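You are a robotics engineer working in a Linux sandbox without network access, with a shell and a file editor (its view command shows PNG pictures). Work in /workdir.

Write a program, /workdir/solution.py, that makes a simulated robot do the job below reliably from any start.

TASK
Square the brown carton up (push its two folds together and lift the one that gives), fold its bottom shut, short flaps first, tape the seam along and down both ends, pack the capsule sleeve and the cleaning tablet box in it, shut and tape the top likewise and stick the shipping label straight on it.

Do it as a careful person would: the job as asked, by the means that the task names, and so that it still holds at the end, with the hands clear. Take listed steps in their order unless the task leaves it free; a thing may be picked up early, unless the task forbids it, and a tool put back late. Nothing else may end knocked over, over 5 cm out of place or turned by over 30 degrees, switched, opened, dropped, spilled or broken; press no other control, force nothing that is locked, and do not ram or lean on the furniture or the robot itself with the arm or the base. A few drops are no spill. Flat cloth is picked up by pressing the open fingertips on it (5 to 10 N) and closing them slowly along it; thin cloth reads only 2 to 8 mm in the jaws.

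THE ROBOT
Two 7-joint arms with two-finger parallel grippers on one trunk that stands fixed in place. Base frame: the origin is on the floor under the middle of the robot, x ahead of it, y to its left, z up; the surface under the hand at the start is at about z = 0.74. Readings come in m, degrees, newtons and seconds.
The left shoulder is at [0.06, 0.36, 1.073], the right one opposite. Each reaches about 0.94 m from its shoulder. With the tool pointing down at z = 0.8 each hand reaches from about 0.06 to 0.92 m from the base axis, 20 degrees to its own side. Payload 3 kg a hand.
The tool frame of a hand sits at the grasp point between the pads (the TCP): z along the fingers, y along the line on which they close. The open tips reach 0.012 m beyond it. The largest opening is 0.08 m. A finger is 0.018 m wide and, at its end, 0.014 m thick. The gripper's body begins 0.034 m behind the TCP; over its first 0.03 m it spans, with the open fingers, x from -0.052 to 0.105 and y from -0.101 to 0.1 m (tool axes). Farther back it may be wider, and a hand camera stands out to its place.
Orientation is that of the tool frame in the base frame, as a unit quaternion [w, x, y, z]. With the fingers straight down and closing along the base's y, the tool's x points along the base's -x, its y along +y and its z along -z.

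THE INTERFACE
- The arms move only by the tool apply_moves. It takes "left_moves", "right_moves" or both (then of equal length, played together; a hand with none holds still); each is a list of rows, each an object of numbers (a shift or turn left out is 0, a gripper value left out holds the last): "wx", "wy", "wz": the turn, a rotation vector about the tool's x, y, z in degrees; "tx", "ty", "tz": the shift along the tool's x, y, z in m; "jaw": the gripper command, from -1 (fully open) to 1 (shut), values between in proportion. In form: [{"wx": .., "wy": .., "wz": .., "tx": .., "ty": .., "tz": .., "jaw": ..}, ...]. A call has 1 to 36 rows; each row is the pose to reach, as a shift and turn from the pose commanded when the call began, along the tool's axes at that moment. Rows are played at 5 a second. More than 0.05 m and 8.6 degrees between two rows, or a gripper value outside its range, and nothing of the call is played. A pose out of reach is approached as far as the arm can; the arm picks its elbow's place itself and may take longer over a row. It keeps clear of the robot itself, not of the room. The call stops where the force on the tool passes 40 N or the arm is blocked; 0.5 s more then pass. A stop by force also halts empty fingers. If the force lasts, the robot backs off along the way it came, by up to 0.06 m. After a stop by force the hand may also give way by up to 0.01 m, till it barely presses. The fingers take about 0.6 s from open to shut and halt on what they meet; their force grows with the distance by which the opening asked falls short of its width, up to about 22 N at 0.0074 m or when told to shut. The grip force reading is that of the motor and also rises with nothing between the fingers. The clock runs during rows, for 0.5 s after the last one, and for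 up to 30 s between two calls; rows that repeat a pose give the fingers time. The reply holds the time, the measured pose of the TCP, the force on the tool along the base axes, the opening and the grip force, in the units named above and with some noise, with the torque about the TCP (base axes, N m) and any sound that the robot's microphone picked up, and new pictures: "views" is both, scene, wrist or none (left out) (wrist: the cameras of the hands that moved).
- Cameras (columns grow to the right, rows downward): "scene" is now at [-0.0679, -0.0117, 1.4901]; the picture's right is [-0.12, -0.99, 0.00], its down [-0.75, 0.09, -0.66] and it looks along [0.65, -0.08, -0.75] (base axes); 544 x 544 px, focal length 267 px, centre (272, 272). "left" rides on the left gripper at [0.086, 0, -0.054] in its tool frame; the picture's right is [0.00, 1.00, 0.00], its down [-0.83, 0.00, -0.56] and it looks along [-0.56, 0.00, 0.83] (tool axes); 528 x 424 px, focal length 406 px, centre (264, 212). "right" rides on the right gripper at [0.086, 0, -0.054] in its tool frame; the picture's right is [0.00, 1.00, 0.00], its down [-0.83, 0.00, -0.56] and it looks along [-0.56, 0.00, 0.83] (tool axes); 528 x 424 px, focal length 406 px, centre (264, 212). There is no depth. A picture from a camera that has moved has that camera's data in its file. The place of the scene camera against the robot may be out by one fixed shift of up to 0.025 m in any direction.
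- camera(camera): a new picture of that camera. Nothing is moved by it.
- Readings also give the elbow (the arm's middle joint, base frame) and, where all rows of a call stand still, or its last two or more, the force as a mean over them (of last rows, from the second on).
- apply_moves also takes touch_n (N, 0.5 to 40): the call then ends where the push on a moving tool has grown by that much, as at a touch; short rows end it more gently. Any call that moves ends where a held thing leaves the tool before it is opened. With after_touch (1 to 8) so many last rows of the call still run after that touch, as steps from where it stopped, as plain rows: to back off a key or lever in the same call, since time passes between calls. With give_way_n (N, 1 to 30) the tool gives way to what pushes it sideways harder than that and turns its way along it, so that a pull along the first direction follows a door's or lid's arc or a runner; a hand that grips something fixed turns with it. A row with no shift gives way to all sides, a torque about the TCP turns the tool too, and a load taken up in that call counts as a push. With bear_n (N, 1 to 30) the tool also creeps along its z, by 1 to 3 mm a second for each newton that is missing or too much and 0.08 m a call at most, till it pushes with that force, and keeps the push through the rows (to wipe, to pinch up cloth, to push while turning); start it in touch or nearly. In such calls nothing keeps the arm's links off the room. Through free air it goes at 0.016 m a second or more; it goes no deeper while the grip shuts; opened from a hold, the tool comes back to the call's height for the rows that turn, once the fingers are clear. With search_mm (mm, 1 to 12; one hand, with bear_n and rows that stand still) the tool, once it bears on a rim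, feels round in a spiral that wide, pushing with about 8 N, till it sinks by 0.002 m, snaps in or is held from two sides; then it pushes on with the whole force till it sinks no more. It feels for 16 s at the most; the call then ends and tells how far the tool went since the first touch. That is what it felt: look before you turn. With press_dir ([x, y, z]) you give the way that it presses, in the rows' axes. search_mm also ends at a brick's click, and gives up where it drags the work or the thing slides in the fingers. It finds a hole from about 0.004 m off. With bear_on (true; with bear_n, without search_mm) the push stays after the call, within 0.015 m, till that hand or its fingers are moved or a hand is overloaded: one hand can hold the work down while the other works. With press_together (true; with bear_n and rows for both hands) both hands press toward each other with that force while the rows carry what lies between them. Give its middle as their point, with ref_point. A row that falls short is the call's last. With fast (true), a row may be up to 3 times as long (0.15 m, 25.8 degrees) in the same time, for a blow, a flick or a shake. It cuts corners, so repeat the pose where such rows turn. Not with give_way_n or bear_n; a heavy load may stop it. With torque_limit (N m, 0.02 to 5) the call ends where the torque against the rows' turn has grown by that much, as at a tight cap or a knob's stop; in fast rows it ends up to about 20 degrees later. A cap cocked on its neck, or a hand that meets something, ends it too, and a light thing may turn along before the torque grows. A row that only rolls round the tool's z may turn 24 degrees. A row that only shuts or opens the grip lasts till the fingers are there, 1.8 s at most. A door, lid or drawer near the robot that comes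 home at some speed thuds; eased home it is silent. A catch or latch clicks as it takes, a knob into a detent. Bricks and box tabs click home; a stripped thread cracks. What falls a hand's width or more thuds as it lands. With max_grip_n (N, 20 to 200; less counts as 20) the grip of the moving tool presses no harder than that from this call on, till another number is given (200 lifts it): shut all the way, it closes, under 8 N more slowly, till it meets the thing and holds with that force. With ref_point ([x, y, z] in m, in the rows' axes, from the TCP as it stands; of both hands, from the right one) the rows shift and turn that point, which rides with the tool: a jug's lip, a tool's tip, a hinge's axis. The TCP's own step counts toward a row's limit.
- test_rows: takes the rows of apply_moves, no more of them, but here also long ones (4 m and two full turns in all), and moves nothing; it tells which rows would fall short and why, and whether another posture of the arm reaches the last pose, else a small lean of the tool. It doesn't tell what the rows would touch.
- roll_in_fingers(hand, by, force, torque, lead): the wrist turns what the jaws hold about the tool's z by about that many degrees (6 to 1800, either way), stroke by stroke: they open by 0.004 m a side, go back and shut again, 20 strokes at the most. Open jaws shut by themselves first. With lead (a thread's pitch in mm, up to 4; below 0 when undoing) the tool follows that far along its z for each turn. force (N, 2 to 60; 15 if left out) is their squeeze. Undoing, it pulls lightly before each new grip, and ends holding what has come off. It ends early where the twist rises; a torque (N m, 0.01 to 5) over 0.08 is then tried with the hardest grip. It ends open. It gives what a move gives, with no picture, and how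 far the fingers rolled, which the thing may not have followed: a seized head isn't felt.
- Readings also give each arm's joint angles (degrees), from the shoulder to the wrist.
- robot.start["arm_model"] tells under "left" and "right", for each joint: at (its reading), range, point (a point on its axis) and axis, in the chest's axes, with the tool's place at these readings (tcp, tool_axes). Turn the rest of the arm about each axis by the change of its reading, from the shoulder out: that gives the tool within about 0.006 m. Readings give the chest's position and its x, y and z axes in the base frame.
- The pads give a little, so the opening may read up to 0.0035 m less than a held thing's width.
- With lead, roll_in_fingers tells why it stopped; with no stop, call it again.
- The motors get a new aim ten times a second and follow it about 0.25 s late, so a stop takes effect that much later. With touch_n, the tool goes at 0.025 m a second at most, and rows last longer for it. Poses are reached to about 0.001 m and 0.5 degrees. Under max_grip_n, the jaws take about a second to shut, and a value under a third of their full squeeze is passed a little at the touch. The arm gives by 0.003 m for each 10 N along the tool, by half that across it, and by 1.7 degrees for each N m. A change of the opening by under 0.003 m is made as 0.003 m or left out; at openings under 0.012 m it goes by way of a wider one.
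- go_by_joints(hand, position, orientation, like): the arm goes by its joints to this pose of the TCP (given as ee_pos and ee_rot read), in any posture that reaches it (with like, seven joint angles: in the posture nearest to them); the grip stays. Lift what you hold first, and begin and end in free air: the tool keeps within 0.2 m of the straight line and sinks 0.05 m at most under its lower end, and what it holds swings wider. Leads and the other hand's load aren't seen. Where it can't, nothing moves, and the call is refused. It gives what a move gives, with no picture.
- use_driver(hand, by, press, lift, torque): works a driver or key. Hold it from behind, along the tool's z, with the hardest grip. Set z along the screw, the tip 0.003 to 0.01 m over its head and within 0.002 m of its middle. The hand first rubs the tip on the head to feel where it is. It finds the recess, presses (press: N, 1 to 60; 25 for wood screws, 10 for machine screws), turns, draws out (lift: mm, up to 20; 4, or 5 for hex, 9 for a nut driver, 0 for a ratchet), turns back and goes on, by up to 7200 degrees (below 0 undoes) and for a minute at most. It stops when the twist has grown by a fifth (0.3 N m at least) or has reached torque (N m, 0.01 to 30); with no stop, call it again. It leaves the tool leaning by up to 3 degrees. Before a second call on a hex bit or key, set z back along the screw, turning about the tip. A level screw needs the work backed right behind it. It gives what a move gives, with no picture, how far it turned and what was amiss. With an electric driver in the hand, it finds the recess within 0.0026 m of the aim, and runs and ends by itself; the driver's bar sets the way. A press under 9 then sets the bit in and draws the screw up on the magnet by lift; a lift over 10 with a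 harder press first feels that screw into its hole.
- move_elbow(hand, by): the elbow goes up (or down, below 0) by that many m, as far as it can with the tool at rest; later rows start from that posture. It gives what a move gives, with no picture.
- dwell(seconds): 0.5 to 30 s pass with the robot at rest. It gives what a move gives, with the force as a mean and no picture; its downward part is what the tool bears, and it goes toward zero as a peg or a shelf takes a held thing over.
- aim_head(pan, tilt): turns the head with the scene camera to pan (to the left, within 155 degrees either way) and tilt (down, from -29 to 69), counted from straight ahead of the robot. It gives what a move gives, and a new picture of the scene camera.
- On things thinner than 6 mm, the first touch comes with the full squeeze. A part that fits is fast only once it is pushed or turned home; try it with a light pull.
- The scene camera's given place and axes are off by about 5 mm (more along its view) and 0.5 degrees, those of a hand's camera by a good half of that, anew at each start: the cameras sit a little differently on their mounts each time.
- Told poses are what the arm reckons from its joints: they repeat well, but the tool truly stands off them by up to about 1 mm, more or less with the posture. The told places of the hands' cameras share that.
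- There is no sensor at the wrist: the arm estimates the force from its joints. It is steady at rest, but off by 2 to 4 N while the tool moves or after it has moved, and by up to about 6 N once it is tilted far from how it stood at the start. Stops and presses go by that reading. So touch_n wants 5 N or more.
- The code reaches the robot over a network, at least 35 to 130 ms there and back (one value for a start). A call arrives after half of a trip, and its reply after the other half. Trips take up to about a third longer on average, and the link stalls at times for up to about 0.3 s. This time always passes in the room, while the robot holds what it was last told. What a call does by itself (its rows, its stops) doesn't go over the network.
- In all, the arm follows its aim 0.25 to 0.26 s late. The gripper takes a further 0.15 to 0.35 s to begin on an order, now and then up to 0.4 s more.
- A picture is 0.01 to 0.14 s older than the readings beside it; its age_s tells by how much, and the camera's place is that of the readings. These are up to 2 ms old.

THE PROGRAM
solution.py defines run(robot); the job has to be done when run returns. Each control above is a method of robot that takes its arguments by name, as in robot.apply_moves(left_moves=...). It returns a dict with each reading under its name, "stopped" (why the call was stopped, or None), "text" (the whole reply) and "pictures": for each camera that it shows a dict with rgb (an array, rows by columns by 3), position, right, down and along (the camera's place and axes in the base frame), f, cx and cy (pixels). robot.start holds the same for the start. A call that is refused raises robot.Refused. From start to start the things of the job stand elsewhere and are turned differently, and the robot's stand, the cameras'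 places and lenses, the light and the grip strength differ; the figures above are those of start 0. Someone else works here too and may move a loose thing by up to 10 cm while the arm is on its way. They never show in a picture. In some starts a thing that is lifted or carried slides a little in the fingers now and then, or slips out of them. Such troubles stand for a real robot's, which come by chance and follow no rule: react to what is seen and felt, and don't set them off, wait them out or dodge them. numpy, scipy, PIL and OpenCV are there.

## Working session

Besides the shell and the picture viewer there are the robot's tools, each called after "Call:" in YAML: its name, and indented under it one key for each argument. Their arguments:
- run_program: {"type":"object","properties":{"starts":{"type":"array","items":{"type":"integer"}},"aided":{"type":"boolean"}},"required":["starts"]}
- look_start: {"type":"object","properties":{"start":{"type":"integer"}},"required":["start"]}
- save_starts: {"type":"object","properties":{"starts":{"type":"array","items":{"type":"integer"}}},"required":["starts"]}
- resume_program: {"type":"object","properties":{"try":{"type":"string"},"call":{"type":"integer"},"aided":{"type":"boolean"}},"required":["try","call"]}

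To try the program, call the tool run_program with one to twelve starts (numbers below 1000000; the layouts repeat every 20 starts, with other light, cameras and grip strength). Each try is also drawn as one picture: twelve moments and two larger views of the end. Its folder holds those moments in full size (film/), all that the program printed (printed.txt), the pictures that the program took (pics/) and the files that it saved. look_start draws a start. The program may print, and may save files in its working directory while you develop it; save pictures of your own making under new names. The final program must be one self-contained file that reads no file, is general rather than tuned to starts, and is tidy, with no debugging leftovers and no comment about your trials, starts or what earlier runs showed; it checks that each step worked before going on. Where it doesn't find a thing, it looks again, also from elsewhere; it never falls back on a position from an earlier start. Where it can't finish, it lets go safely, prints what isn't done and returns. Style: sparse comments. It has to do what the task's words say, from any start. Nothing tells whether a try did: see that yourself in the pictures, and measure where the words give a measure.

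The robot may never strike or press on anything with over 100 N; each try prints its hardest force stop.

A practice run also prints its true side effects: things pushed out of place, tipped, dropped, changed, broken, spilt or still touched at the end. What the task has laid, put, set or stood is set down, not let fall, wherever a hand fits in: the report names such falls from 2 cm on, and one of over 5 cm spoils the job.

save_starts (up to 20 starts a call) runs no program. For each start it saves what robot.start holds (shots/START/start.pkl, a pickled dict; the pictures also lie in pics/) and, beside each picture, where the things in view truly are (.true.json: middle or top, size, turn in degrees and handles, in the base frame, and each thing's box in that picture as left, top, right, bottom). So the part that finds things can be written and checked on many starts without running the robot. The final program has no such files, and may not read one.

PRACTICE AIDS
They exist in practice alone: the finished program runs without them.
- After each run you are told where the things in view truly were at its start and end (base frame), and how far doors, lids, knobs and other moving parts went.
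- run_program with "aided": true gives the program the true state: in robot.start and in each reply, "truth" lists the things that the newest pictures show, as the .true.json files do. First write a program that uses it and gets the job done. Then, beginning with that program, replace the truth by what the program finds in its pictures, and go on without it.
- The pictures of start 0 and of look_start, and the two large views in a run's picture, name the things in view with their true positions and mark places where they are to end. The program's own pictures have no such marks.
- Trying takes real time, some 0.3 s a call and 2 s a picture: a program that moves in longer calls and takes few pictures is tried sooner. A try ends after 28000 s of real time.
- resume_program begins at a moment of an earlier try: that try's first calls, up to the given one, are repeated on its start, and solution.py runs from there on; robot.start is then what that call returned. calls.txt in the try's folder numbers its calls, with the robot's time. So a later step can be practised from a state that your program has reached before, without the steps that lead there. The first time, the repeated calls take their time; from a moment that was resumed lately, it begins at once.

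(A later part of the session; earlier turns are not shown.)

View /workdir/runs/178_start12001/film.png

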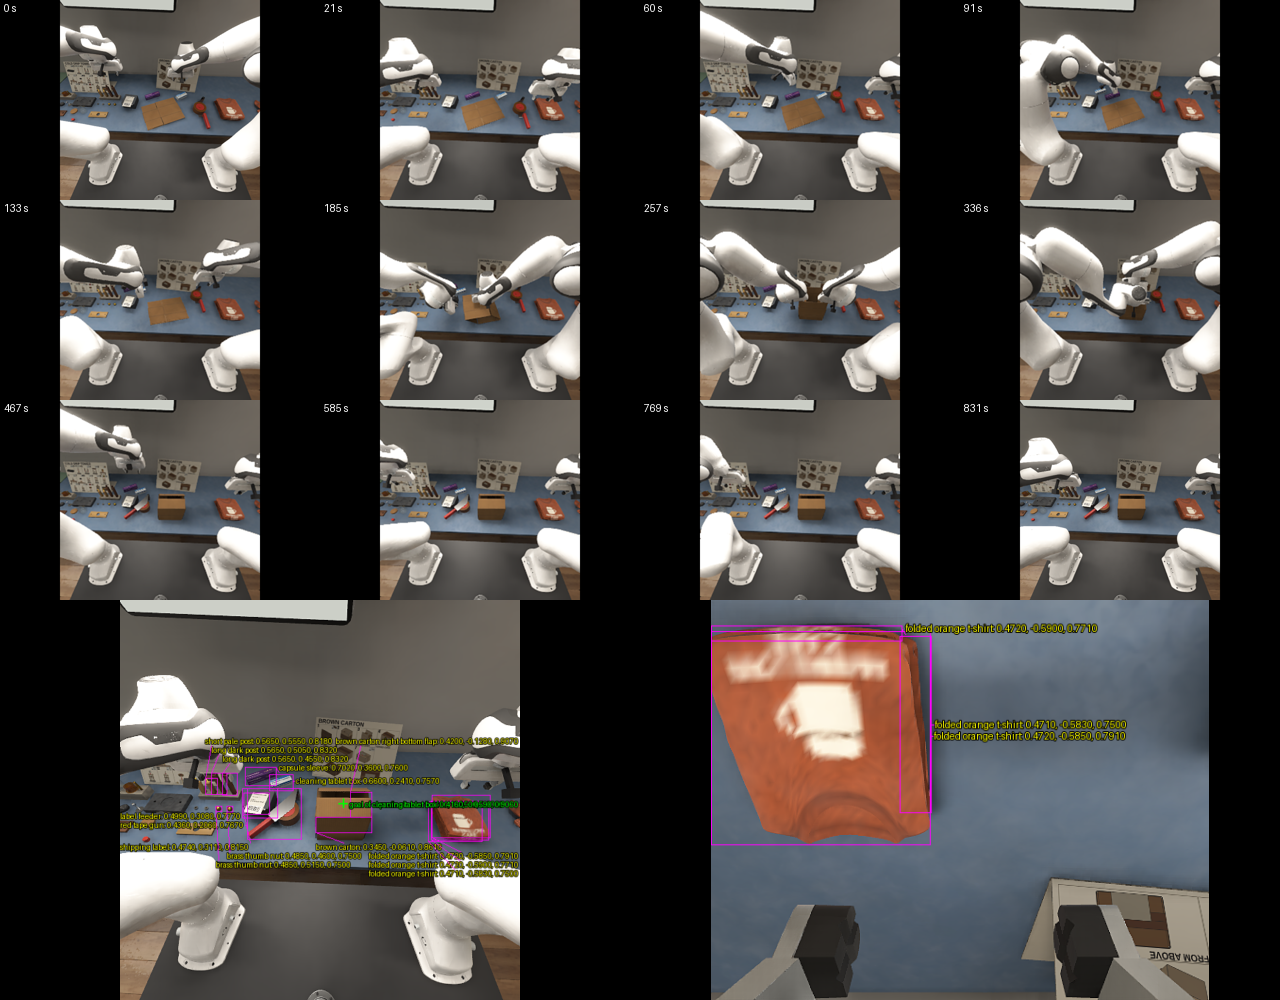

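View /tmp/e1.png

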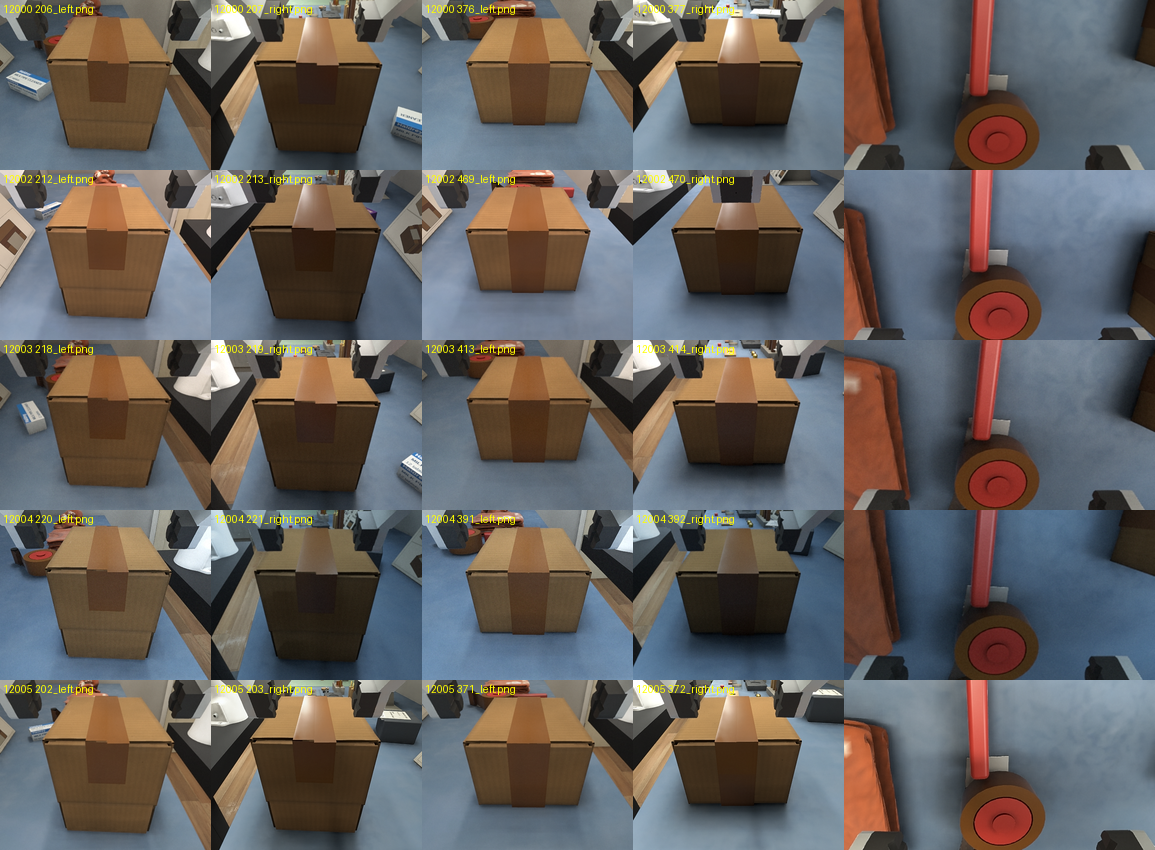

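View /tmp/e2.png

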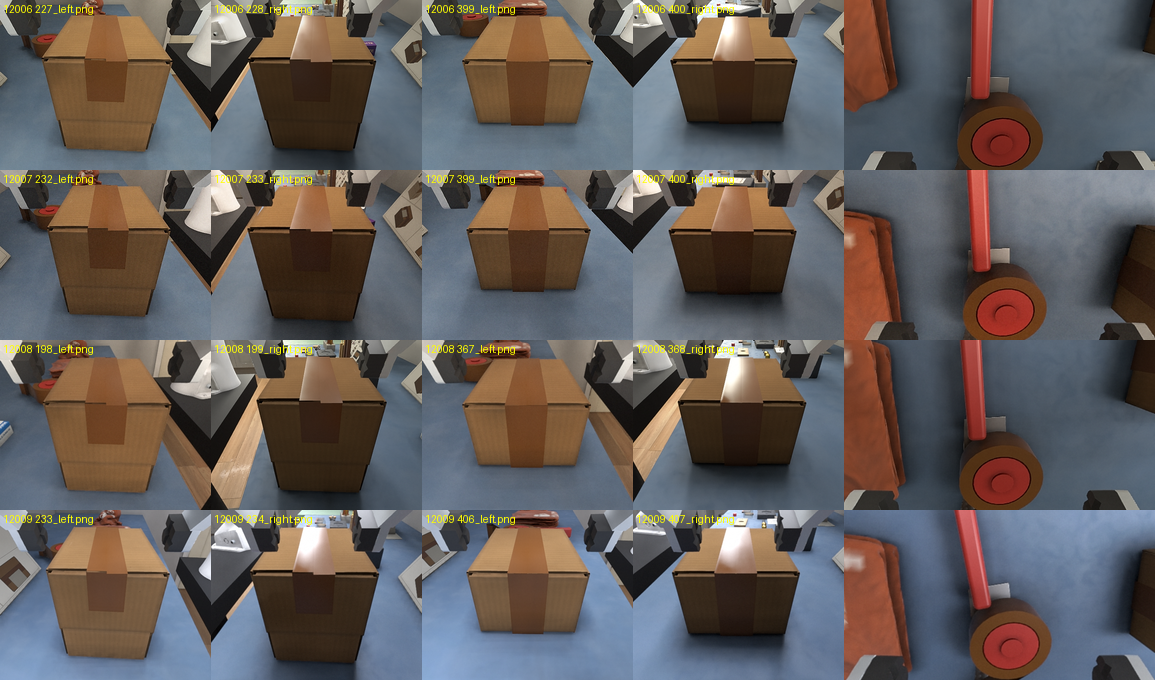

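View /tmp/p.png

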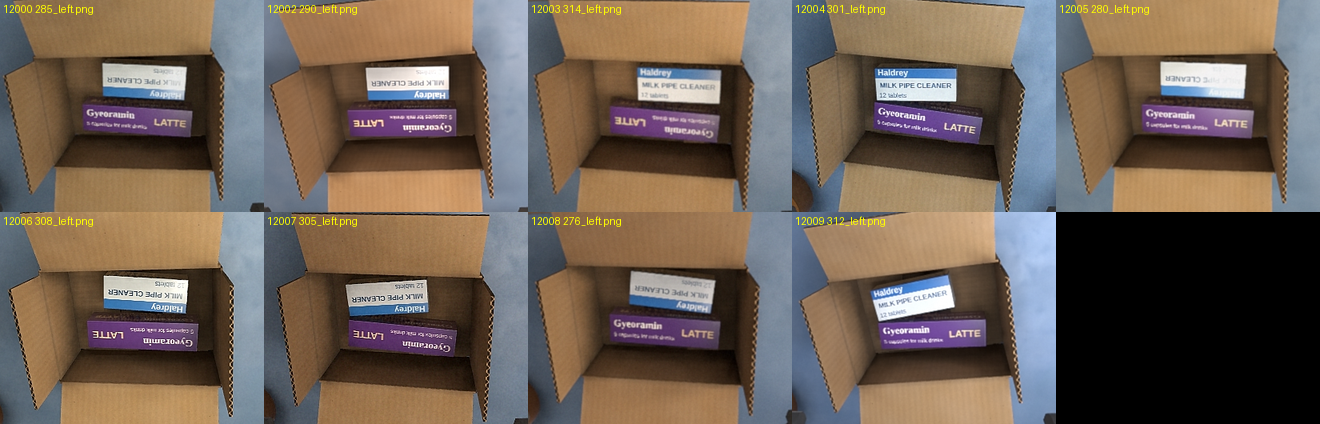

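View /tmp/l.png

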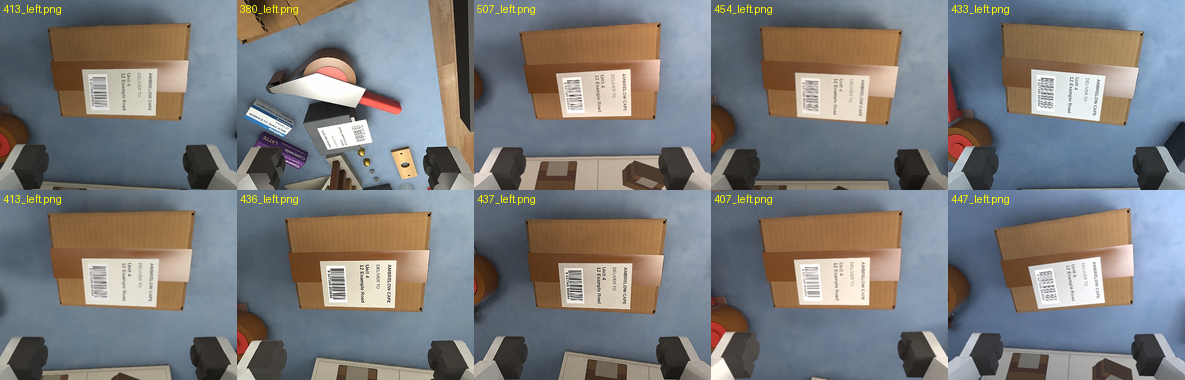

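```bash
cd /workdir
d=runs/178_start12001; wc -l $d/calls.txt; cut -c1-150 $d/calls.txt | sed -n '330,520p' | awk '{print}' | cut -c1-110 | head -220
```

```text
352 runs/178_start12001/calls.txt
330 779.6 s camera
331 783.0 s apply_moves
332 783.0 s camera
333 784.4 s apply_moves
334 789.2 s go_by_joints
335 790.4 s apply_moves
336 790.6 s camera
337 795.0 s apply_moves
338 795.0 s camera
339 802.9 s apply_moves
340 804.3 s apply_moves
341 808.3 s go_by_joints
342 809.5 s apply_moves
343 810.8 s apply_moves
344 813.2 s go_by_joints
345 816.6 s apply_moves
346 820.4 s apply_moves
347 821.7 s apply_moves
348 824.8 s go_by_joints
349 826.0 s apply_moves
350 827.3 s apply_moves
351 830.0 s go_by_joints
352 831.2 s apply_moves
```

```bash
cd /workdir && grep -n "^def \|^class \|^    def " src/f_job.py
```

```text
8:class Job:
9:    def __init__(self, robot):
18:    def picture(self, camera):
21:    def view(self, camera):
25:    def home(self, hands=(R, L), poses=HOME):
30:    def alone(self, h, poses, gap):
36:    def look(self, target, distance, lean=20):
42:    def search(self, name, shape, views):
55:    def locate(self, name, shape=None, extras=((),), play=0, near=None):
70:    def confirm(self, name, h, slack=(0.014, 0.014, 10)):
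79:    def note(self, *a):
82:    def see_tube(self, far=0.121):
86:    def see_squared(self):
94:    def see_flat(self):
99:    def see_flaps(self, z, short, long, goods=()):
113:    def see_tape(self, z):
127:    def room(self, *names, extra=()):
130:    def both(self, place, pose, values, retry=True):
140:    def survey(self):
155:    def choose_flat(self, *fixed):
158:    def plan_path(self):
163:    def make_room(self):
182:    def check_held(self, h):
190:    def set_down(self, h, place, *poses):
200:    def take_goods(self, name, ways):
224:    def slide_carton(self):
240:    def feel_table(self, h, pose):
246:    def square(self):
275:    def flip(self, flip):
304:    def would_topple(self, place):
312:    def shift_carton(self, z):
320:    def bend(self, pose, angles, gap, seconds, away, hover=0.015):
333:    def fold_short_flaps(self, z):
336:    def fold_long_flaps(self, z):
339:    def spread_flaps(self):
342:    def gun_way(self, place):
348:    def take_gun(self, shift=0.0):
364:    def put_back(self, h):
370:    def find_fallen_gun(self):
390:    def slide_gun(self, h, poses):
402:    def tip_gun(self, lie, room):
418:    def right_gun(self, rise, carry, lay):
433:    def way_home(self, lie, place, room):
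439:    def next_move(self, lie, place, rooms):
456:    def fetch_gun(self, place):
472:    def see_gun(self):
478:    def see_gun_home(self):
484:    def return_gun(self):
490:    def recover(self):
503:    def tape(self, z):
569:    def pack(self, name, others):
583:    def take_label(self):
607:    def stick_label(self):
631:    def see_label(self):
638:    def withdraw(self, keep=None):
663:    def steps(self):
683:    def carry_out(self, before, step):
700:    def passes(self, check):
```

```bash
cd /workdir && sed -n '1,135p;340,570p;636,730p' src/f_job.py
```

```text
SHAPES = {CARTON: flat_shape, GUN: gun_shape, LABEL: label_shape,
          SLEEVE: partial(goods_shape, SLEEVE), TABLETS: partial(goods_shape, TABLETS)}
FLAP_STATES = ((0, 0), (85, 0), (85, 50), (90, 90), (0, -64), (85, -64))
Load = collections.namedtuple("Load", "name least_gap place way_back like", defaults=[None])
Step = collections.namedtuple("Step", "what do check ready", defaults=[lambda: None, None])


class Job:
    def __init__(self, robot):
        self.robot, self.bot = robot, Bot(robot)
        self.lenses = {camera: Lens() for camera in HANDS}
        self.places, self.shapes, self.edge, self.clutter, self.bench = {}, {CARTON: flat_shape()}, 0.0, None, None
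        self.held, self.lost, self.blocked, self.doubted = {}, {}, set(), np.zeros(3)
        self.seen, self.strips, self.fresh_strip, self.peeling = None, [], False, None
        self.gun_retreat, self.gun_home, self.gun_shift, self.left_undone = [], None, 0.0, {}
        self.failed_fetches, self.failed_shifts, self.turned_back = 0, 0, 0

    def picture(self, camera):
        return self.robot.camera(camera=camera)["pictures"][camera]

    def view(self, camera):
        self.seen = View(self.picture(camera), self.lenses[camera], self.edge, self.bot.gap(camera))
        return self.seen

    def home(self, hands=(R, L), poses=HOME):
        for h in hands:
            if np.linalg.norm(self.bot.aim[h][0] - poses[h][0]) > 0.01:
                self.bot.enter({h: [poses[h]]})

    def alone(self, h, poses, gap):
        other = OTHER[h]
        near = min(np.linalg.norm((at - HOME[other][0])[:2]) for at, _ in poses) < 0.3
        self.home([other], ASIDE if near else HOME)
        self.bot.enter({h: poses}, {h: gap})

    def look(self, target, distance, lean=20):
        h = L if target[1] > (-0.2 if target[0] < 0.55 else -0.03) else R
        h = OTHER[h] if h in self.held else h
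        self.alone(h, [view_pose(h, target, distance, lean)], 0.08)
        return self.view(h)

    def search(self, name, shape, views):
        """Looks for a thing in these views and, while it isn't found, at the best guess and all over the table."""
        spots, guessing = [(0.45, -0.05), (0.5, -0.4), (0.5, 0.3), (0.65, -0.1)], False
        while True:
            match, place = max((view.search(name, shape) for view in views), key=lambda result: result[0])
            if match > 0.5:
                return place
            guessing = match > 0.3 and not guessing
            if not (guessing or spots):
                raise Failed(f"the {name} wasn't found")
            x, y = place[:2] if guessing else spots.pop(0)
            views = [self.look(V(min(x, 0.7), y, TABLE), 0.42)]

    def locate(self, name, shape=None, extras=((),), play=0, near=None):
        """A close look at a thing. Gives its place, then the shape's arguments: one of extras, refined if it has play."""
        shape, place = shape or SHAPES[name], self.places[name] if near is None else near
        for lean in (20, 20, 30, 12):
            corners = placed(np.vstack(shape(*extras[0])), place)
            middle, span = (corners.max(0) + corners.min(0)) / 2, np.ptp(corners, axis=0)
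            view = self.look(middle, 0.25 + 0.5 * span[2] + 0.3 * span[1], lean)
            fitted, match = view.fit(name, shape, [(*place, *extra) for extra in extras], (0.016, 0.016, 6, *[play] * len(extras[0])))
            self.note(name, fitted, match)
            if match > 0.65 and np.linalg.norm(fitted[:2] - place[:2]) < 0.04:
                self.places[name], self.shapes[name] = fitted[:3], shape(*fitted[3:])
                return fitted
            place = fitted[:3] if match > 0.65 else self.search(name, partial(shape, *extras[0]), [view])
        raise Failed(f"the {name} doesn't look as it should")

    def confirm(self, name, h, slack=(0.014, 0.014, 10)):
        """A last look from right beside a thing. A place that was looked at anew after a doubt is trusted."""
        place = self.places[name]
        fitted, match = self.view(h).fit(name, lambda: self.shapes[name], [place], (0.006, 0.006, 3), 4, whole=False)
        self.note("confirm", name[:3], (fitted - place) * (1000, 1000, 1), match)
        if (match < 0.5 or np.any(abs(fitted - place) > slack)) and np.any(abs(self.doubted - place) > slack):
            self.doubted = place
            raise Failed(f"the {name} seems to have been moved")

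    def note(self, *a):
        pass

    def see_tube(self, far=0.121):
        if abs(self.locate(CARTON, lambda lean: tube_shape(lean, far), [(0,)], 16)[3]) > 22:
            raise Failed("the carton isn't square")

    def see_squared(self):
        """From above, the flat carton looks much like the open one turned crosswise, so both outlines are tried."""
        self.see_tube()
        match, place = self.seen.search(CARTON, flat_shape)
        if match > self.seen.match(CARTON, self.shapes[CARTON], self.places[CARTON]):
            self.places[CARTON] = place
            raise Failed("the carton is still flat")

    def see_flat(self):
        view = self.look(V(*self.places[CARTON][:2], TABLE), 0.42)
        if view.search(CARTON, tube_shape)[0] > max(0.65, view.search(CARTON, flat_shape)[0]):
            raise Failed("the carton is open already")

    def see_flaps(self, z, short, long, goods=()):
        """Checks the standing carton. If it has strayed, it is put back on its spot once folded flaps brace it."""
        find = partial(self.locate, CARTON, partial(box_shape, z), sorted(FLAP_STATES, key=lambda state: state != (short, long)))
        place, angles = np.split(find(), [3])
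        if np.any(np.sign(angles) != np.sign((short, long))):
            raise Failed("the flaps don't stand as they should")
        strayed = np.any(abs(place - self.bench) > (0.016, 0.016, 6)) or stretch(place) > 0.026
        if strayed and (short or z == UPRIGHT) and self.failed_shifts < 2:
            self.shift_carton(z)
            find()
        for name in goods:
            if not self.seen.holds(name, self.places[CARTON]):
                raise Failed(f"the {name} isn't in the carton")

    def see_tape(self, z):
        if z not in self.strips:
            raise Failed("the seam isn't taped")
        self.fresh_strip = False
        self.see_flaps(z, 90, 90)
        place = self.places[CARTON]
        self.bot.enter({h: [on(place, end_view(h, z))] for h in HANDS})
        contrast = [self.view(h).tape_contrast(place, SIDE[h], z + HALF[2] - 0.033) for h in HANDS]
        self.note("tails", tuple(contrast))
        if min(contrast) < 0.14:
            if self.strips.count(z) < 3:
                raise Failed("the tape doesn't run down both ends")
            self.left_undone[z] = f"tape down both ends from the {'top' if z == UPRIGHT else 'bottom'}"

    def room(self, *names, extra=()):
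        return Room(self.clutter, *extra, *(solid(BODIES[name], self.places[name]) for name in names))

    def both(self, place, pose, values, retry=True):
        """Both hands follow pose(h, value). If a jolt stops them, they go on once from where they are."""
        paths = {h: [on(place, pose(h, v)) for v in values] for h in HANDS}
        try:
            self.bot.play(paths)
        except Failed:
        self.bend(partial(spread_pose, UPRIGHT), (0, 115, 45), 0.06, 3, 0.1 * Z, 0.008)

    def gun_way(self, place):
        """The poses down to the gun, and the posture that they need if it lies close to the shoulder."""
        pose = on(place, gun_grasp())
        way = [shifted(pose, V(max(0.04, 0.49 - pose[0][0]), 0, 0.24)), shifted(pose, 0.05 * Z), pose]
        return way, ELBOW_OUT if self.bot.arms[R].posture(way)[1] < 9 else None

    def take_gun(self, shift=0.0):
        """Picks the gun up. It is to be put down again this far ahead of where it lay at first."""
        bot, ((high, above, pose), like) = self.bot, self.gun_way(self.places[GUN])
        bot.enter({R: [high, above, pose]}, {R: 0.05}, like)
        bot.move(R, above)
        self.confirm(GUN, R)
        bot.lower(R, pose)
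        bot.jaws(R, 0.0)
        if self.gun_home is None:
            self.gun_home = self.places[GUN]
        self.gun_shift, place = shift, self.gun_home + shift * X
        way, like = self.gun_way(place)
        self.held[R] = Load(GUN, 0.015, place, way[::2], like)
        bot.move(R, above, high)
        self.check_held(R)

    def put_back(self, h):
        *_, place, way_back, like = self.held[h]
        if like:
            self.bot.enter({h: way_back}, like=like)
        self.set_down(h, place, *way_back)

    def find_fallen_gun(self):
        """Looks at it from all sides: where it was last, and then all over the table."""
        spots = [self.places[GUN], (0.55, -0.35), (0.5, 0.15), (0.62, -0.1), (0.5, -0.55)]
        for _ in range(7):
            target, views = V(*spots.pop(0)[:2], GUN_Z), []
            for yaw in (0, 70, -70, 180):
                pose = side_view(target, yaw)
                h = L if pose[0][1] > MIDDLE else R
                if self.bot.arms[h].posture([levelled(pose), pose])[1] > 4 and self.passes(partial(self.alone, h, [pose], 0.08)):
                    views.append(View(self.picture(h), self.lenses[h]))
            lie, match = fit_fallen_gun(views, self.shapes[CARTON], self.places[CARTON], self.edge) if len(views) > 1 else (None, 0.0)
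            self.note("fallen", lie, match, views)
            if match > 0.3:
                spots.insert(0, fallen(V(0.06, 0, GUN_Z), lie))
                if match > 0.5 and np.linalg.norm((spots[0] - target)[:2]) < 0.12:
                    self.places[GUN] = spots[0]
                    return lie
            spots.append(target)
        raise Failed("the tape gun wasn't found")

    def slide_gun(self, h, poses):
        """Two fingertips bear on the gun's head and push it over the table."""
        bot = self.bot
        self.alone(h, poses, 0.07)
        bot.creep(h, shifted(poses[1], 0.014 * Z), touch_n=7)
        if not bot.last["stopped"]:
            bot.creep(h, poses[1], step=0.0007, touch_n=7)
        bot.play({h: path(bot.aim[h], [raised(pose, bot.aim[h][0][2]) for pose in poses[4::4] + poses[-1:]], 0.006, 2)}, bear_n=12)
        bot.sync(h)
        self.places[GUN] = bot.aim[h][0]
        bot.move(h, shifted(bot.aim[h], 0.06 * Z))

    def tip_gun(self, lie, room):
        def rating(choice):
            h, (cost, poses) = choice
            return min(10, self.bot.arms[h].posture(poses)[1]) - 1000 * (cost + lack(room, hand_points(poses, 0.08))) - (h == L)

        bot, (h, (_, poses)) = self.bot, max(itertools.product(HANDS, tippings(lie, room)), key=rating)
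        _, grip, *tilted, away = poses
        self.alone(h, poses, 0.08)
        bot.lower(h, grip)
        bot.jaws(h, 0.048)
        try:
            bot.creep(h, *tilted)
        finally:
            bot.jaws(h, 0.08)
        bot.creep(h, away, step=0.008)

    def right_gun(self, rise, carry, lay):
        bot = self.bot
        self.alone(R, [shifted(rise[0], 0.06 * Z), *rise, *carry, *lay], 0.056)
        bot.lower(R, rise[0])
        try:
            bot.jaws(R, 0.0, max_grip_n=20)
            for poses, step in ((rise[:1], 0.01), (rise, 0.015), (carry, 0.02), (lay, 0.01)):
                if bot.gap(R) > 0.015:
                    bot.creep(R, *poses, step=step)
                    self.note("righting", bot.gap(R), bot.force(R))
        finally:
            bot.jaws(R, 0.045, max_grip_n=200)
            self.places[GUN] = bot.aim[R][0] + 0.1 * X
        bot.move(R, shifted(bot.aim[R], 0.06 * Z))

    def way_home(self, lie, place, room):
        """The one move that takes the gun to its place, if there is one."""
        slides = slidings(lie, place, room, self.bot.arms) if on_its_plate(lie) else ()
        lifts = rightings(lie, place, room, self.edge, self.bot.arms[R])
        return next(itertools.chain((partial(self.slide_gun, *way) for way in slides), (partial(self.right_gun, *way) for way in lifts)), None)

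    def next_move(self, lie, place, rooms):
        """A way home, or a slide after which there is one, in the first room that has it. Else the most promising slide."""
        slides = []
        for room in rooms:
            move, tried = self.way_home(lie, place, room), collections.Counter()
            if move:
                return move
            for station in stations(lie, place, room, self.edge)[:200]:
                for way in itertools.islice(slidings(lie, station[:3], room, self.bot.arms), int(tried[station[2]] < 3)):
                    tried[station[2]] += 1
                    slides.append(partial(self.slide_gun, *way))
                    if self.way_home(station, place, room):
                        return slides[-1]
        if not slides:
            raise Failed("the tape gun is out of reach")
        return slides[0]

    def fetch_gun(self, place):
        """Brings a gun that has slipped out back to its place."""
        self.passes(partial(self.locate, CARTON, self.shapes[CARTON].copy))
        things = [solid(self.shapes[CARTON], self.places[CARTON]), *(solid(BODIES[name], self.places[name]) for name in (LABEL, *SIZE))]
        for _ in range(7):
            lie = self.find_fallen_gun()
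            rooms = [Room(cells, *things) for cells in (self.clutter, trimmed(self.clutter, self.places[GUN]))]
            if abs(wrap(lie[5], 180)) > 60:
                self.tip_gun(lie, rooms[0])
            elif on_its_plate(lie) and np.all(abs(wrap(place - lie[:3])) < (0.018, 0.018, 8)):
                self.places[GUN] = lie[:3]
                return
            else:
                self.next_move(lie, place, rooms)()
        raise Failed("the tape gun isn't back in its place")

    def see_gun(self):
        place = self.places[GUN]
        if not self.passes(partial(self.locate, GUN)):
            self.lost[GUN] = place
            raise Failed("the tape gun doesn't lie as it did")

    def see_gun_home(self):
        if GUN not in self.left_undone:
            self.see_gun()
            if np.any(abs(wrap(self.places[GUN] - self.gun_home)) > (0.025, 0.025, 15)):
                raise Failed("the tape gun lies off its place")

    def return_gun(self):
        """If it has slid in the fingers, it was put down off its place."""
        if not self.passes(self.see_gun_home) and not self.lost:
            self.take_gun()
            self.put_back(R)

    def recover(self):
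        """Finds what has slipped out. A gun that has done its work and can't be fetched doesn't hold up the rest."""
        for name, place in list(self.lost.items()):
            if name != GUN:
                self.locate(name)
            elif self.failed_fetches < 2 or UPRIGHT not in self.strips:
                self.failed_fetches += 1
                self.fetch_gun(place)
                self.failed_fetches = 0
            else:
                self.left_undone[GUN] = "put the tape gun back"
            del self.lost[name]

    def tape(self, z):
        """The left hand holds the flaps down; the gun rolls up the left end, along the seam and down the right end."""
        bot, place, end, slid = self.bot, self.places[CARTON], HALF[1], 0.0

        def holding(along, *ups):
            return [on(place, hold_pose(z, along, up)) for up in ups]

        def roll(points):
            bot.heard = ""
            bot.play({R: [on(place, gun_pose(z, *point, slid=slid)) for point in points]})
            self.note("roll", bot.force(R), bot.heard)
            self.check_held(R)
            return bot.heard

        if self.fresh_strip:
            return
        self.see_gun()
        self.home([R])
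        bot.enter({L: holding(-0.053, 0.13, 0)}, like=WRIST_CLEAR)
        self.confirm(CARTON, L)
        bot.move(L, *holding(-0.053, 0.055), gap=0.08)
        bot.creep(L, *holding(-0.053, 0.02))
        bot.creep(L, *holding(-0.053, -0.004), gap=0.06)
        self.note("hold", bot.last["left_joint angles"], bot.force(L), bot.last["right_finger_force"])
        self.take_gun(self.gun_shift if z == UPSIDE_DOWN else 0.0)
        detour = [on(place, pose) for pose in gun_detour(z)]
        self.gun_retreat = detour[-2::-1]
        bot.move(R, *detour)
        self.note("gun", bot.last["right_joint angles"], bot.last["right_finger_force"])
        press = np.interp(bot.last["right_finger_force"], (24, 40), (0.005, 0.002)) + 0.003 * self.strips.count(z)
        for deep in press + V(0, 0.003, 0.006, 0.009):
            rise = [(end - deep - 0.6 * press * ramp(up, -0.045, 0) + 0.005 * ramp(up, 0, 0.015), up) for up in steps(-0.045, 0.027, 0.0036)]
            if "rip" in roll([(end + out - deep, -0.045) for out in steps(0.03, 0, 0.003)] + rise[:7]) and "rip" in roll(rise[7:]):
                break
            bot.move(R, shifted(bot.aim[R], 0.04 * Y), detour[-1], step=0.01)
        else:
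            raise Failed("the tape didn't take")
        roll([(end - s - deep, 0.027) for s in (0.005, 0.01)] + [(end - 0.01 - deep, 0.025)])
        rest = bot.force(R)[2]
        for up in steps(0.025, 0, 0.0015):
            bot.play({R: [on(place, gun_pose(z, end - 0.01 - deep, up))]})
            if bot.force(R)[2] > rest + 7:
                slid = up - 0.012
                break
        self.note("slid", slid, bot.force(R)[2] - rest)
        if "rip" not in roll([(end - s, 0.0095) for s in steps(0.01 + deep, 0.05, 0.003)]):
            raise Failed("the tape didn't take")
        bot.creep(L, *holding(-0.053, 0.02), step=0.005)
        bot.move(L, on(place, shifted(hold_pose(z, -0.05, 0.04), -0.11 * X)))
        self.gun_retreat = [on(place, gun_pose(z, -end - 0.13, 0.05, -110))]
        roll([(end - s, 0.0095, np.interp(s, (0.05, 0.19), (-85, -130))) for s in steps(0.05, 0.2, 0.006)])
        bot.move(L, *holding(0.04, 0.04, 0.008))
        bot.creep(L, *holding(0.04, -0.005))
        self.note("hold2", bot.force(L))
        roll([(-end - out, 0.0095, -130) for out in steps(-0.007, 0.024, 0.004)]
             + [(-end - 0.024, 0.0095 - 0.0145 * k, -130 - 30 * k) for k in steps(0, 1, 0.15)]
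             + [(-end - out, -0.005, -160) for out in steps(0.024, 0.004 - press / 2, 0.003)])
        roll([(-end - 0.004 + press / 2, up, -160) for up in steps(-0.005, -0.042, 0.004)])
        if "snap" not in roll([(-end - out, -0.042, np.interp(out, (0.02, 0.06), (-160, -141))) for out in steps(0.004, 0.13, 0.008)]):
            raise Failed("the tape wasn't cut")
        self.strips.append(z)
        self.fresh_strip = True
        bot.move_all({R: self.gun_retreat, L: holding(0.04, 0.1)})
        self.gun_retreat = []
        self.put_back(R)

    def pack(self, name, others):
        bot, place = self.bot, self.places[CARTON]
            raise Failed("the label isn't straight on the carton")

    def withdraw(self, keep=None):
        """Lifts the hands off the work, puts back what they hold, and takes them home."""
        bot, retreat, self.gun_retreat = self.bot, self.gun_retreat, []
        calmly = partial(contextlib.suppress, Failed, self.robot.Refused)
        bot.sync(*HANDS)
        for h in list(self.held):
            self.passes(partial(self.check_held, h))
        for pose in retreat and [shifted(bot.aim[R], 0.02 * Z), *retreat[nearest(retreat, bot.aim[R]):]]:
            with calmly():
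                bot.move(R, pose, step=0.02)
        for h in sorted(HANDS, key=lambda h: -bot.aim[h][0][2]):
            back = shifted(bot.aim[h], 0.02 * Z - 0.015 * bot.aim[h][1][:, 2])
            if back[0][2] < 1.03:
                with calmly():
                    bot.move(h, back, levelled(back), step=0.02)
        for h in sorted(HANDS, key=lambda h: h not in self.held):
            with calmly():
                if h in self.held and self.held[h].name != keep:
                    bot.enter({h: self.held[h].way_back}, like=self.held[h].like)
                    self.set_down(h, self.held[h].place, *self.held[h].way_back)
            with calmly():
                self.home([h])
            if h in self.held:
                self.passes(partial(self.check_held, h))

    def steps(self):
        flaps, bottom, top = partial(partial, self.see_flaps), UPSIDE_DOWN, UPRIGHT
        return [Step("look the table over", self.survey),
                Step("make room", self.make_room),
                Step("square the carton up", self.square, self.see_squared, self.see_flat),
                Step("stand it bottom up", partial(self.flip, FLIPS[0]), flaps(bottom, 0, 0)),
                Step("fold the bottom's short flaps", partial(self.fold_short_flaps, bottom), flaps(bottom, 85, 0)),
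                Step("fold the bottom's long flaps", partial(self.fold_long_flaps, bottom), flaps(bottom, 85, 50)),
                Step("tape the bottom", partial(self.tape, bottom), partial(self.see_tape, bottom), flaps(bottom, 85, 50)),
                Step("lay the carton on its side", partial(self.flip, FLIPS[1]), partial(self.see_tube, HALF[2])),
                Step("stand it upright", partial(self.flip, FLIPS[2]), flaps(top, 0, 0)),
                Step("spread the top's long flaps", self.spread_flaps, flaps(top, 0, -64)),
                Step("pack the capsule sleeve", partial(self.pack, SLEEVE, [TABLETS]), flaps(top, 0, -64, [SLEEVE])),
                Step("pack the tablet box", partial(self.pack, TABLETS, []), flaps(top, 0, -64, SIZE)),
                Step("fold the top's short flaps", partial(self.fold_short_flaps, top), flaps(top, 85, -64)),
                Step("fold the top's long flaps", partial(self.fold_long_flaps, top), flaps(top, 85, 50)),
                Step("tape the top", partial(self.tape, top), partial(self.see_tape, top), flaps(top, 85, 50)),
                Step("stick the label on", self.stick_label, self.see_label, partial(self.locate, CARTON, partial(box_shape, top))),
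                Step("put the tape gun back", self.return_gun, self.see_gun_home, lambda: None)]

    def carry_out(self, before, step):
        """Does a step. After a trouble it looks whether the step before still stands, else whether this one came off."""
        for attempt in range(8):
            try:
                self.recover()
                if attempt and not self.passes(step.ready or before.check):
                    step.check()
                    return True
                step.do()
                step.check()
                return True
            except (Failed, self.robot.Refused) as trouble:
                print(f"Trouble in the step '{step.what}': {trouble}")
                self.note("trouble")
                self.withdraw(keep=LABEL)
        return False

    def passes(self, check):
        with contextlib.suppress(Failed):
            check()
            return True
        return False
```

```bash
cd /workdir && d=runs/178_start12001; awk 'NR>=150 && NR<=275{printf "%s:%s:%s  ", $1,$2,substr($4,1,6)}' $d/calls.txt; echo; ls $d; ls $d/pics | grep png | wc -l; paste <(grep camera $d/calls.txt | cut -d' ' -f1) <(ls $d/pics | grep png | grep -v ^000) | tail -60 | awk '{printf "%s:%s  ",$1,$2}'
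```

```text
150:384.1:apply_  151:388.7:apply_  152:390.9:apply_  153:392.1:apply_  154:393.5:apply_  155:395.7:apply_  156:400.3:apply_  157:402.5:apply_  158:403.7:apply_  159:408.0:go_by_  160:409.2:apply_  161:411.4:apply_  162:412.6:apply_  163:414.6:go_by_  164:417.0:apply_  165:417.0:camera  166:419.6:apply_  167:419.7:camera  168:421.0:apply_  169:424.0:go_by_  170:425.2:apply_  171:425.3:camera  172:429.6:apply_  173:429.7:camera  174:434.0:apply_  175:435.6:apply_  176:440.4:go_by_  177:441.6:apply_  178:441.7:camera  179:443.1:apply_  180:445.9:go_by_  181:447.2:apply_  182:447.3:camera  183:448.6:apply_  184:453.6:go_by_  185:454.8:apply_  186:454.9:camera  187:459.2:apply_  188:459.3:camera  189:467.3:apply_  190:468.7:apply_  191:472.7:go_by_  192:473.9:apply_  193:475.2:apply_  194:477.7:go_by_  195:481.2:apply_  196:484.9:apply_  197:486.2:apply_  198:489.4:go_by_  199:490.6:apply_  200:491.9:apply_  201:494.4:go_by_  202:496.8:apply_  203:496.9:camera  204:500.1:apply_  205:500.1:camera  206:503.6:apply_  207:503.7:camera  208:505.0:apply_  209:509.8:go_by_  210:511.0:apply_  211:511.1:camera  212:515.5:apply_  213:515.5:camera  214:523.2:apply_  215:524.6:apply_  216:528.6:go_by_  217:529.9:apply_  218:531.1:apply_  219:533.6:go_by_  220:537.1:apply_  221:541.0:apply_  222:542.2:apply_  223:545.3:go_by_  224:546.5:apply_  225:547.7:apply_  226:550.3:go_by_  227:552.7:apply_  228:552.8:camera  229:555.9:apply_  230:556.0:camera  231:559.4:apply_  232:559.5:camera  233:560.8:apply_  234:565.6:go_by_  235:566.8:apply_  236:566.9:camera  237:571.3:apply_  238:571.4:camera  239:579.5:apply_  240:580.9:apply_  241:585.0:go_by_  242:586.2:apply_  243:587.4:apply_  244:589.9:go_by_  245:593.5:apply_  246:597.3:apply_  247:598.6:apply_  248:601.7:go_by_  249:602.9:apply_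  250:604.1:apply_  251:606.7:go_by_  252:608.9:apply_  253:609.0:camera  254:612.1:apply_  255:612.2:camera  256:615.6:apply_  257:615.7:camera  258:617.0:apply_  259:621.9:go_by_  260:623.0:apply_  261:623.1:camera  262:627.5:apply_  263:627.6:camera  264:635.3:apply_  265:636.6:apply_  266:640.7:go_by_  267:641.9:apply_  268:643.1:apply_  269:645.6:go_by_  270:649.1:apply_  271:652.9:apply_  272:654.2:apply_  273:657.3:go_by_  274:658.5:apply_  275:659.7:apply_  
calls.txt
film
film.png
pics
printed.txt
solution.py
66
8:009_right.png  11:014_right.png  16:021_right.png  28:037_right.png  33:043_left.png  42:055_left.png  44:058_left.png  53:070_left.png  55:072_left.png  62:081_left.png  66:086_left.png  89:114_left.png  94:120_left.png  98:125_scene.png  102:129_left.png  106:134_left.png  116:146_left.png  122:153_left.png  131:164_left.png  136:170_right.png  141:175_left.png  147:182_right.png  165:202_left.png  167:204_left.png  171:208_left.png  173:210_left.png  178:216_left.png  182:220_left.png  186:224_left.png  188:226_left.png  203:243_left.png  205:245_left.png  207:247_left.png  211:251_left.png  213:253_left.png  228:270_left.png  230:272_left.png  232:274_left.png  236:278_left.png  238:280_left.png  253:296_left.png  255:298_left.png  257:300_left.png  261:305_left.png  263:307_left.png  278:323_left.png  280:325_left.png  282:327_left.png  286:331_left.png  288:333_left.png  303:349_left.png  305:351_left.png  307:353_left.png  311:358_left.png  313:360_left.png  328:376_left.png  330:378_left.png  332:380_left.png  336:384_left.png  338:386_left.png  
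```

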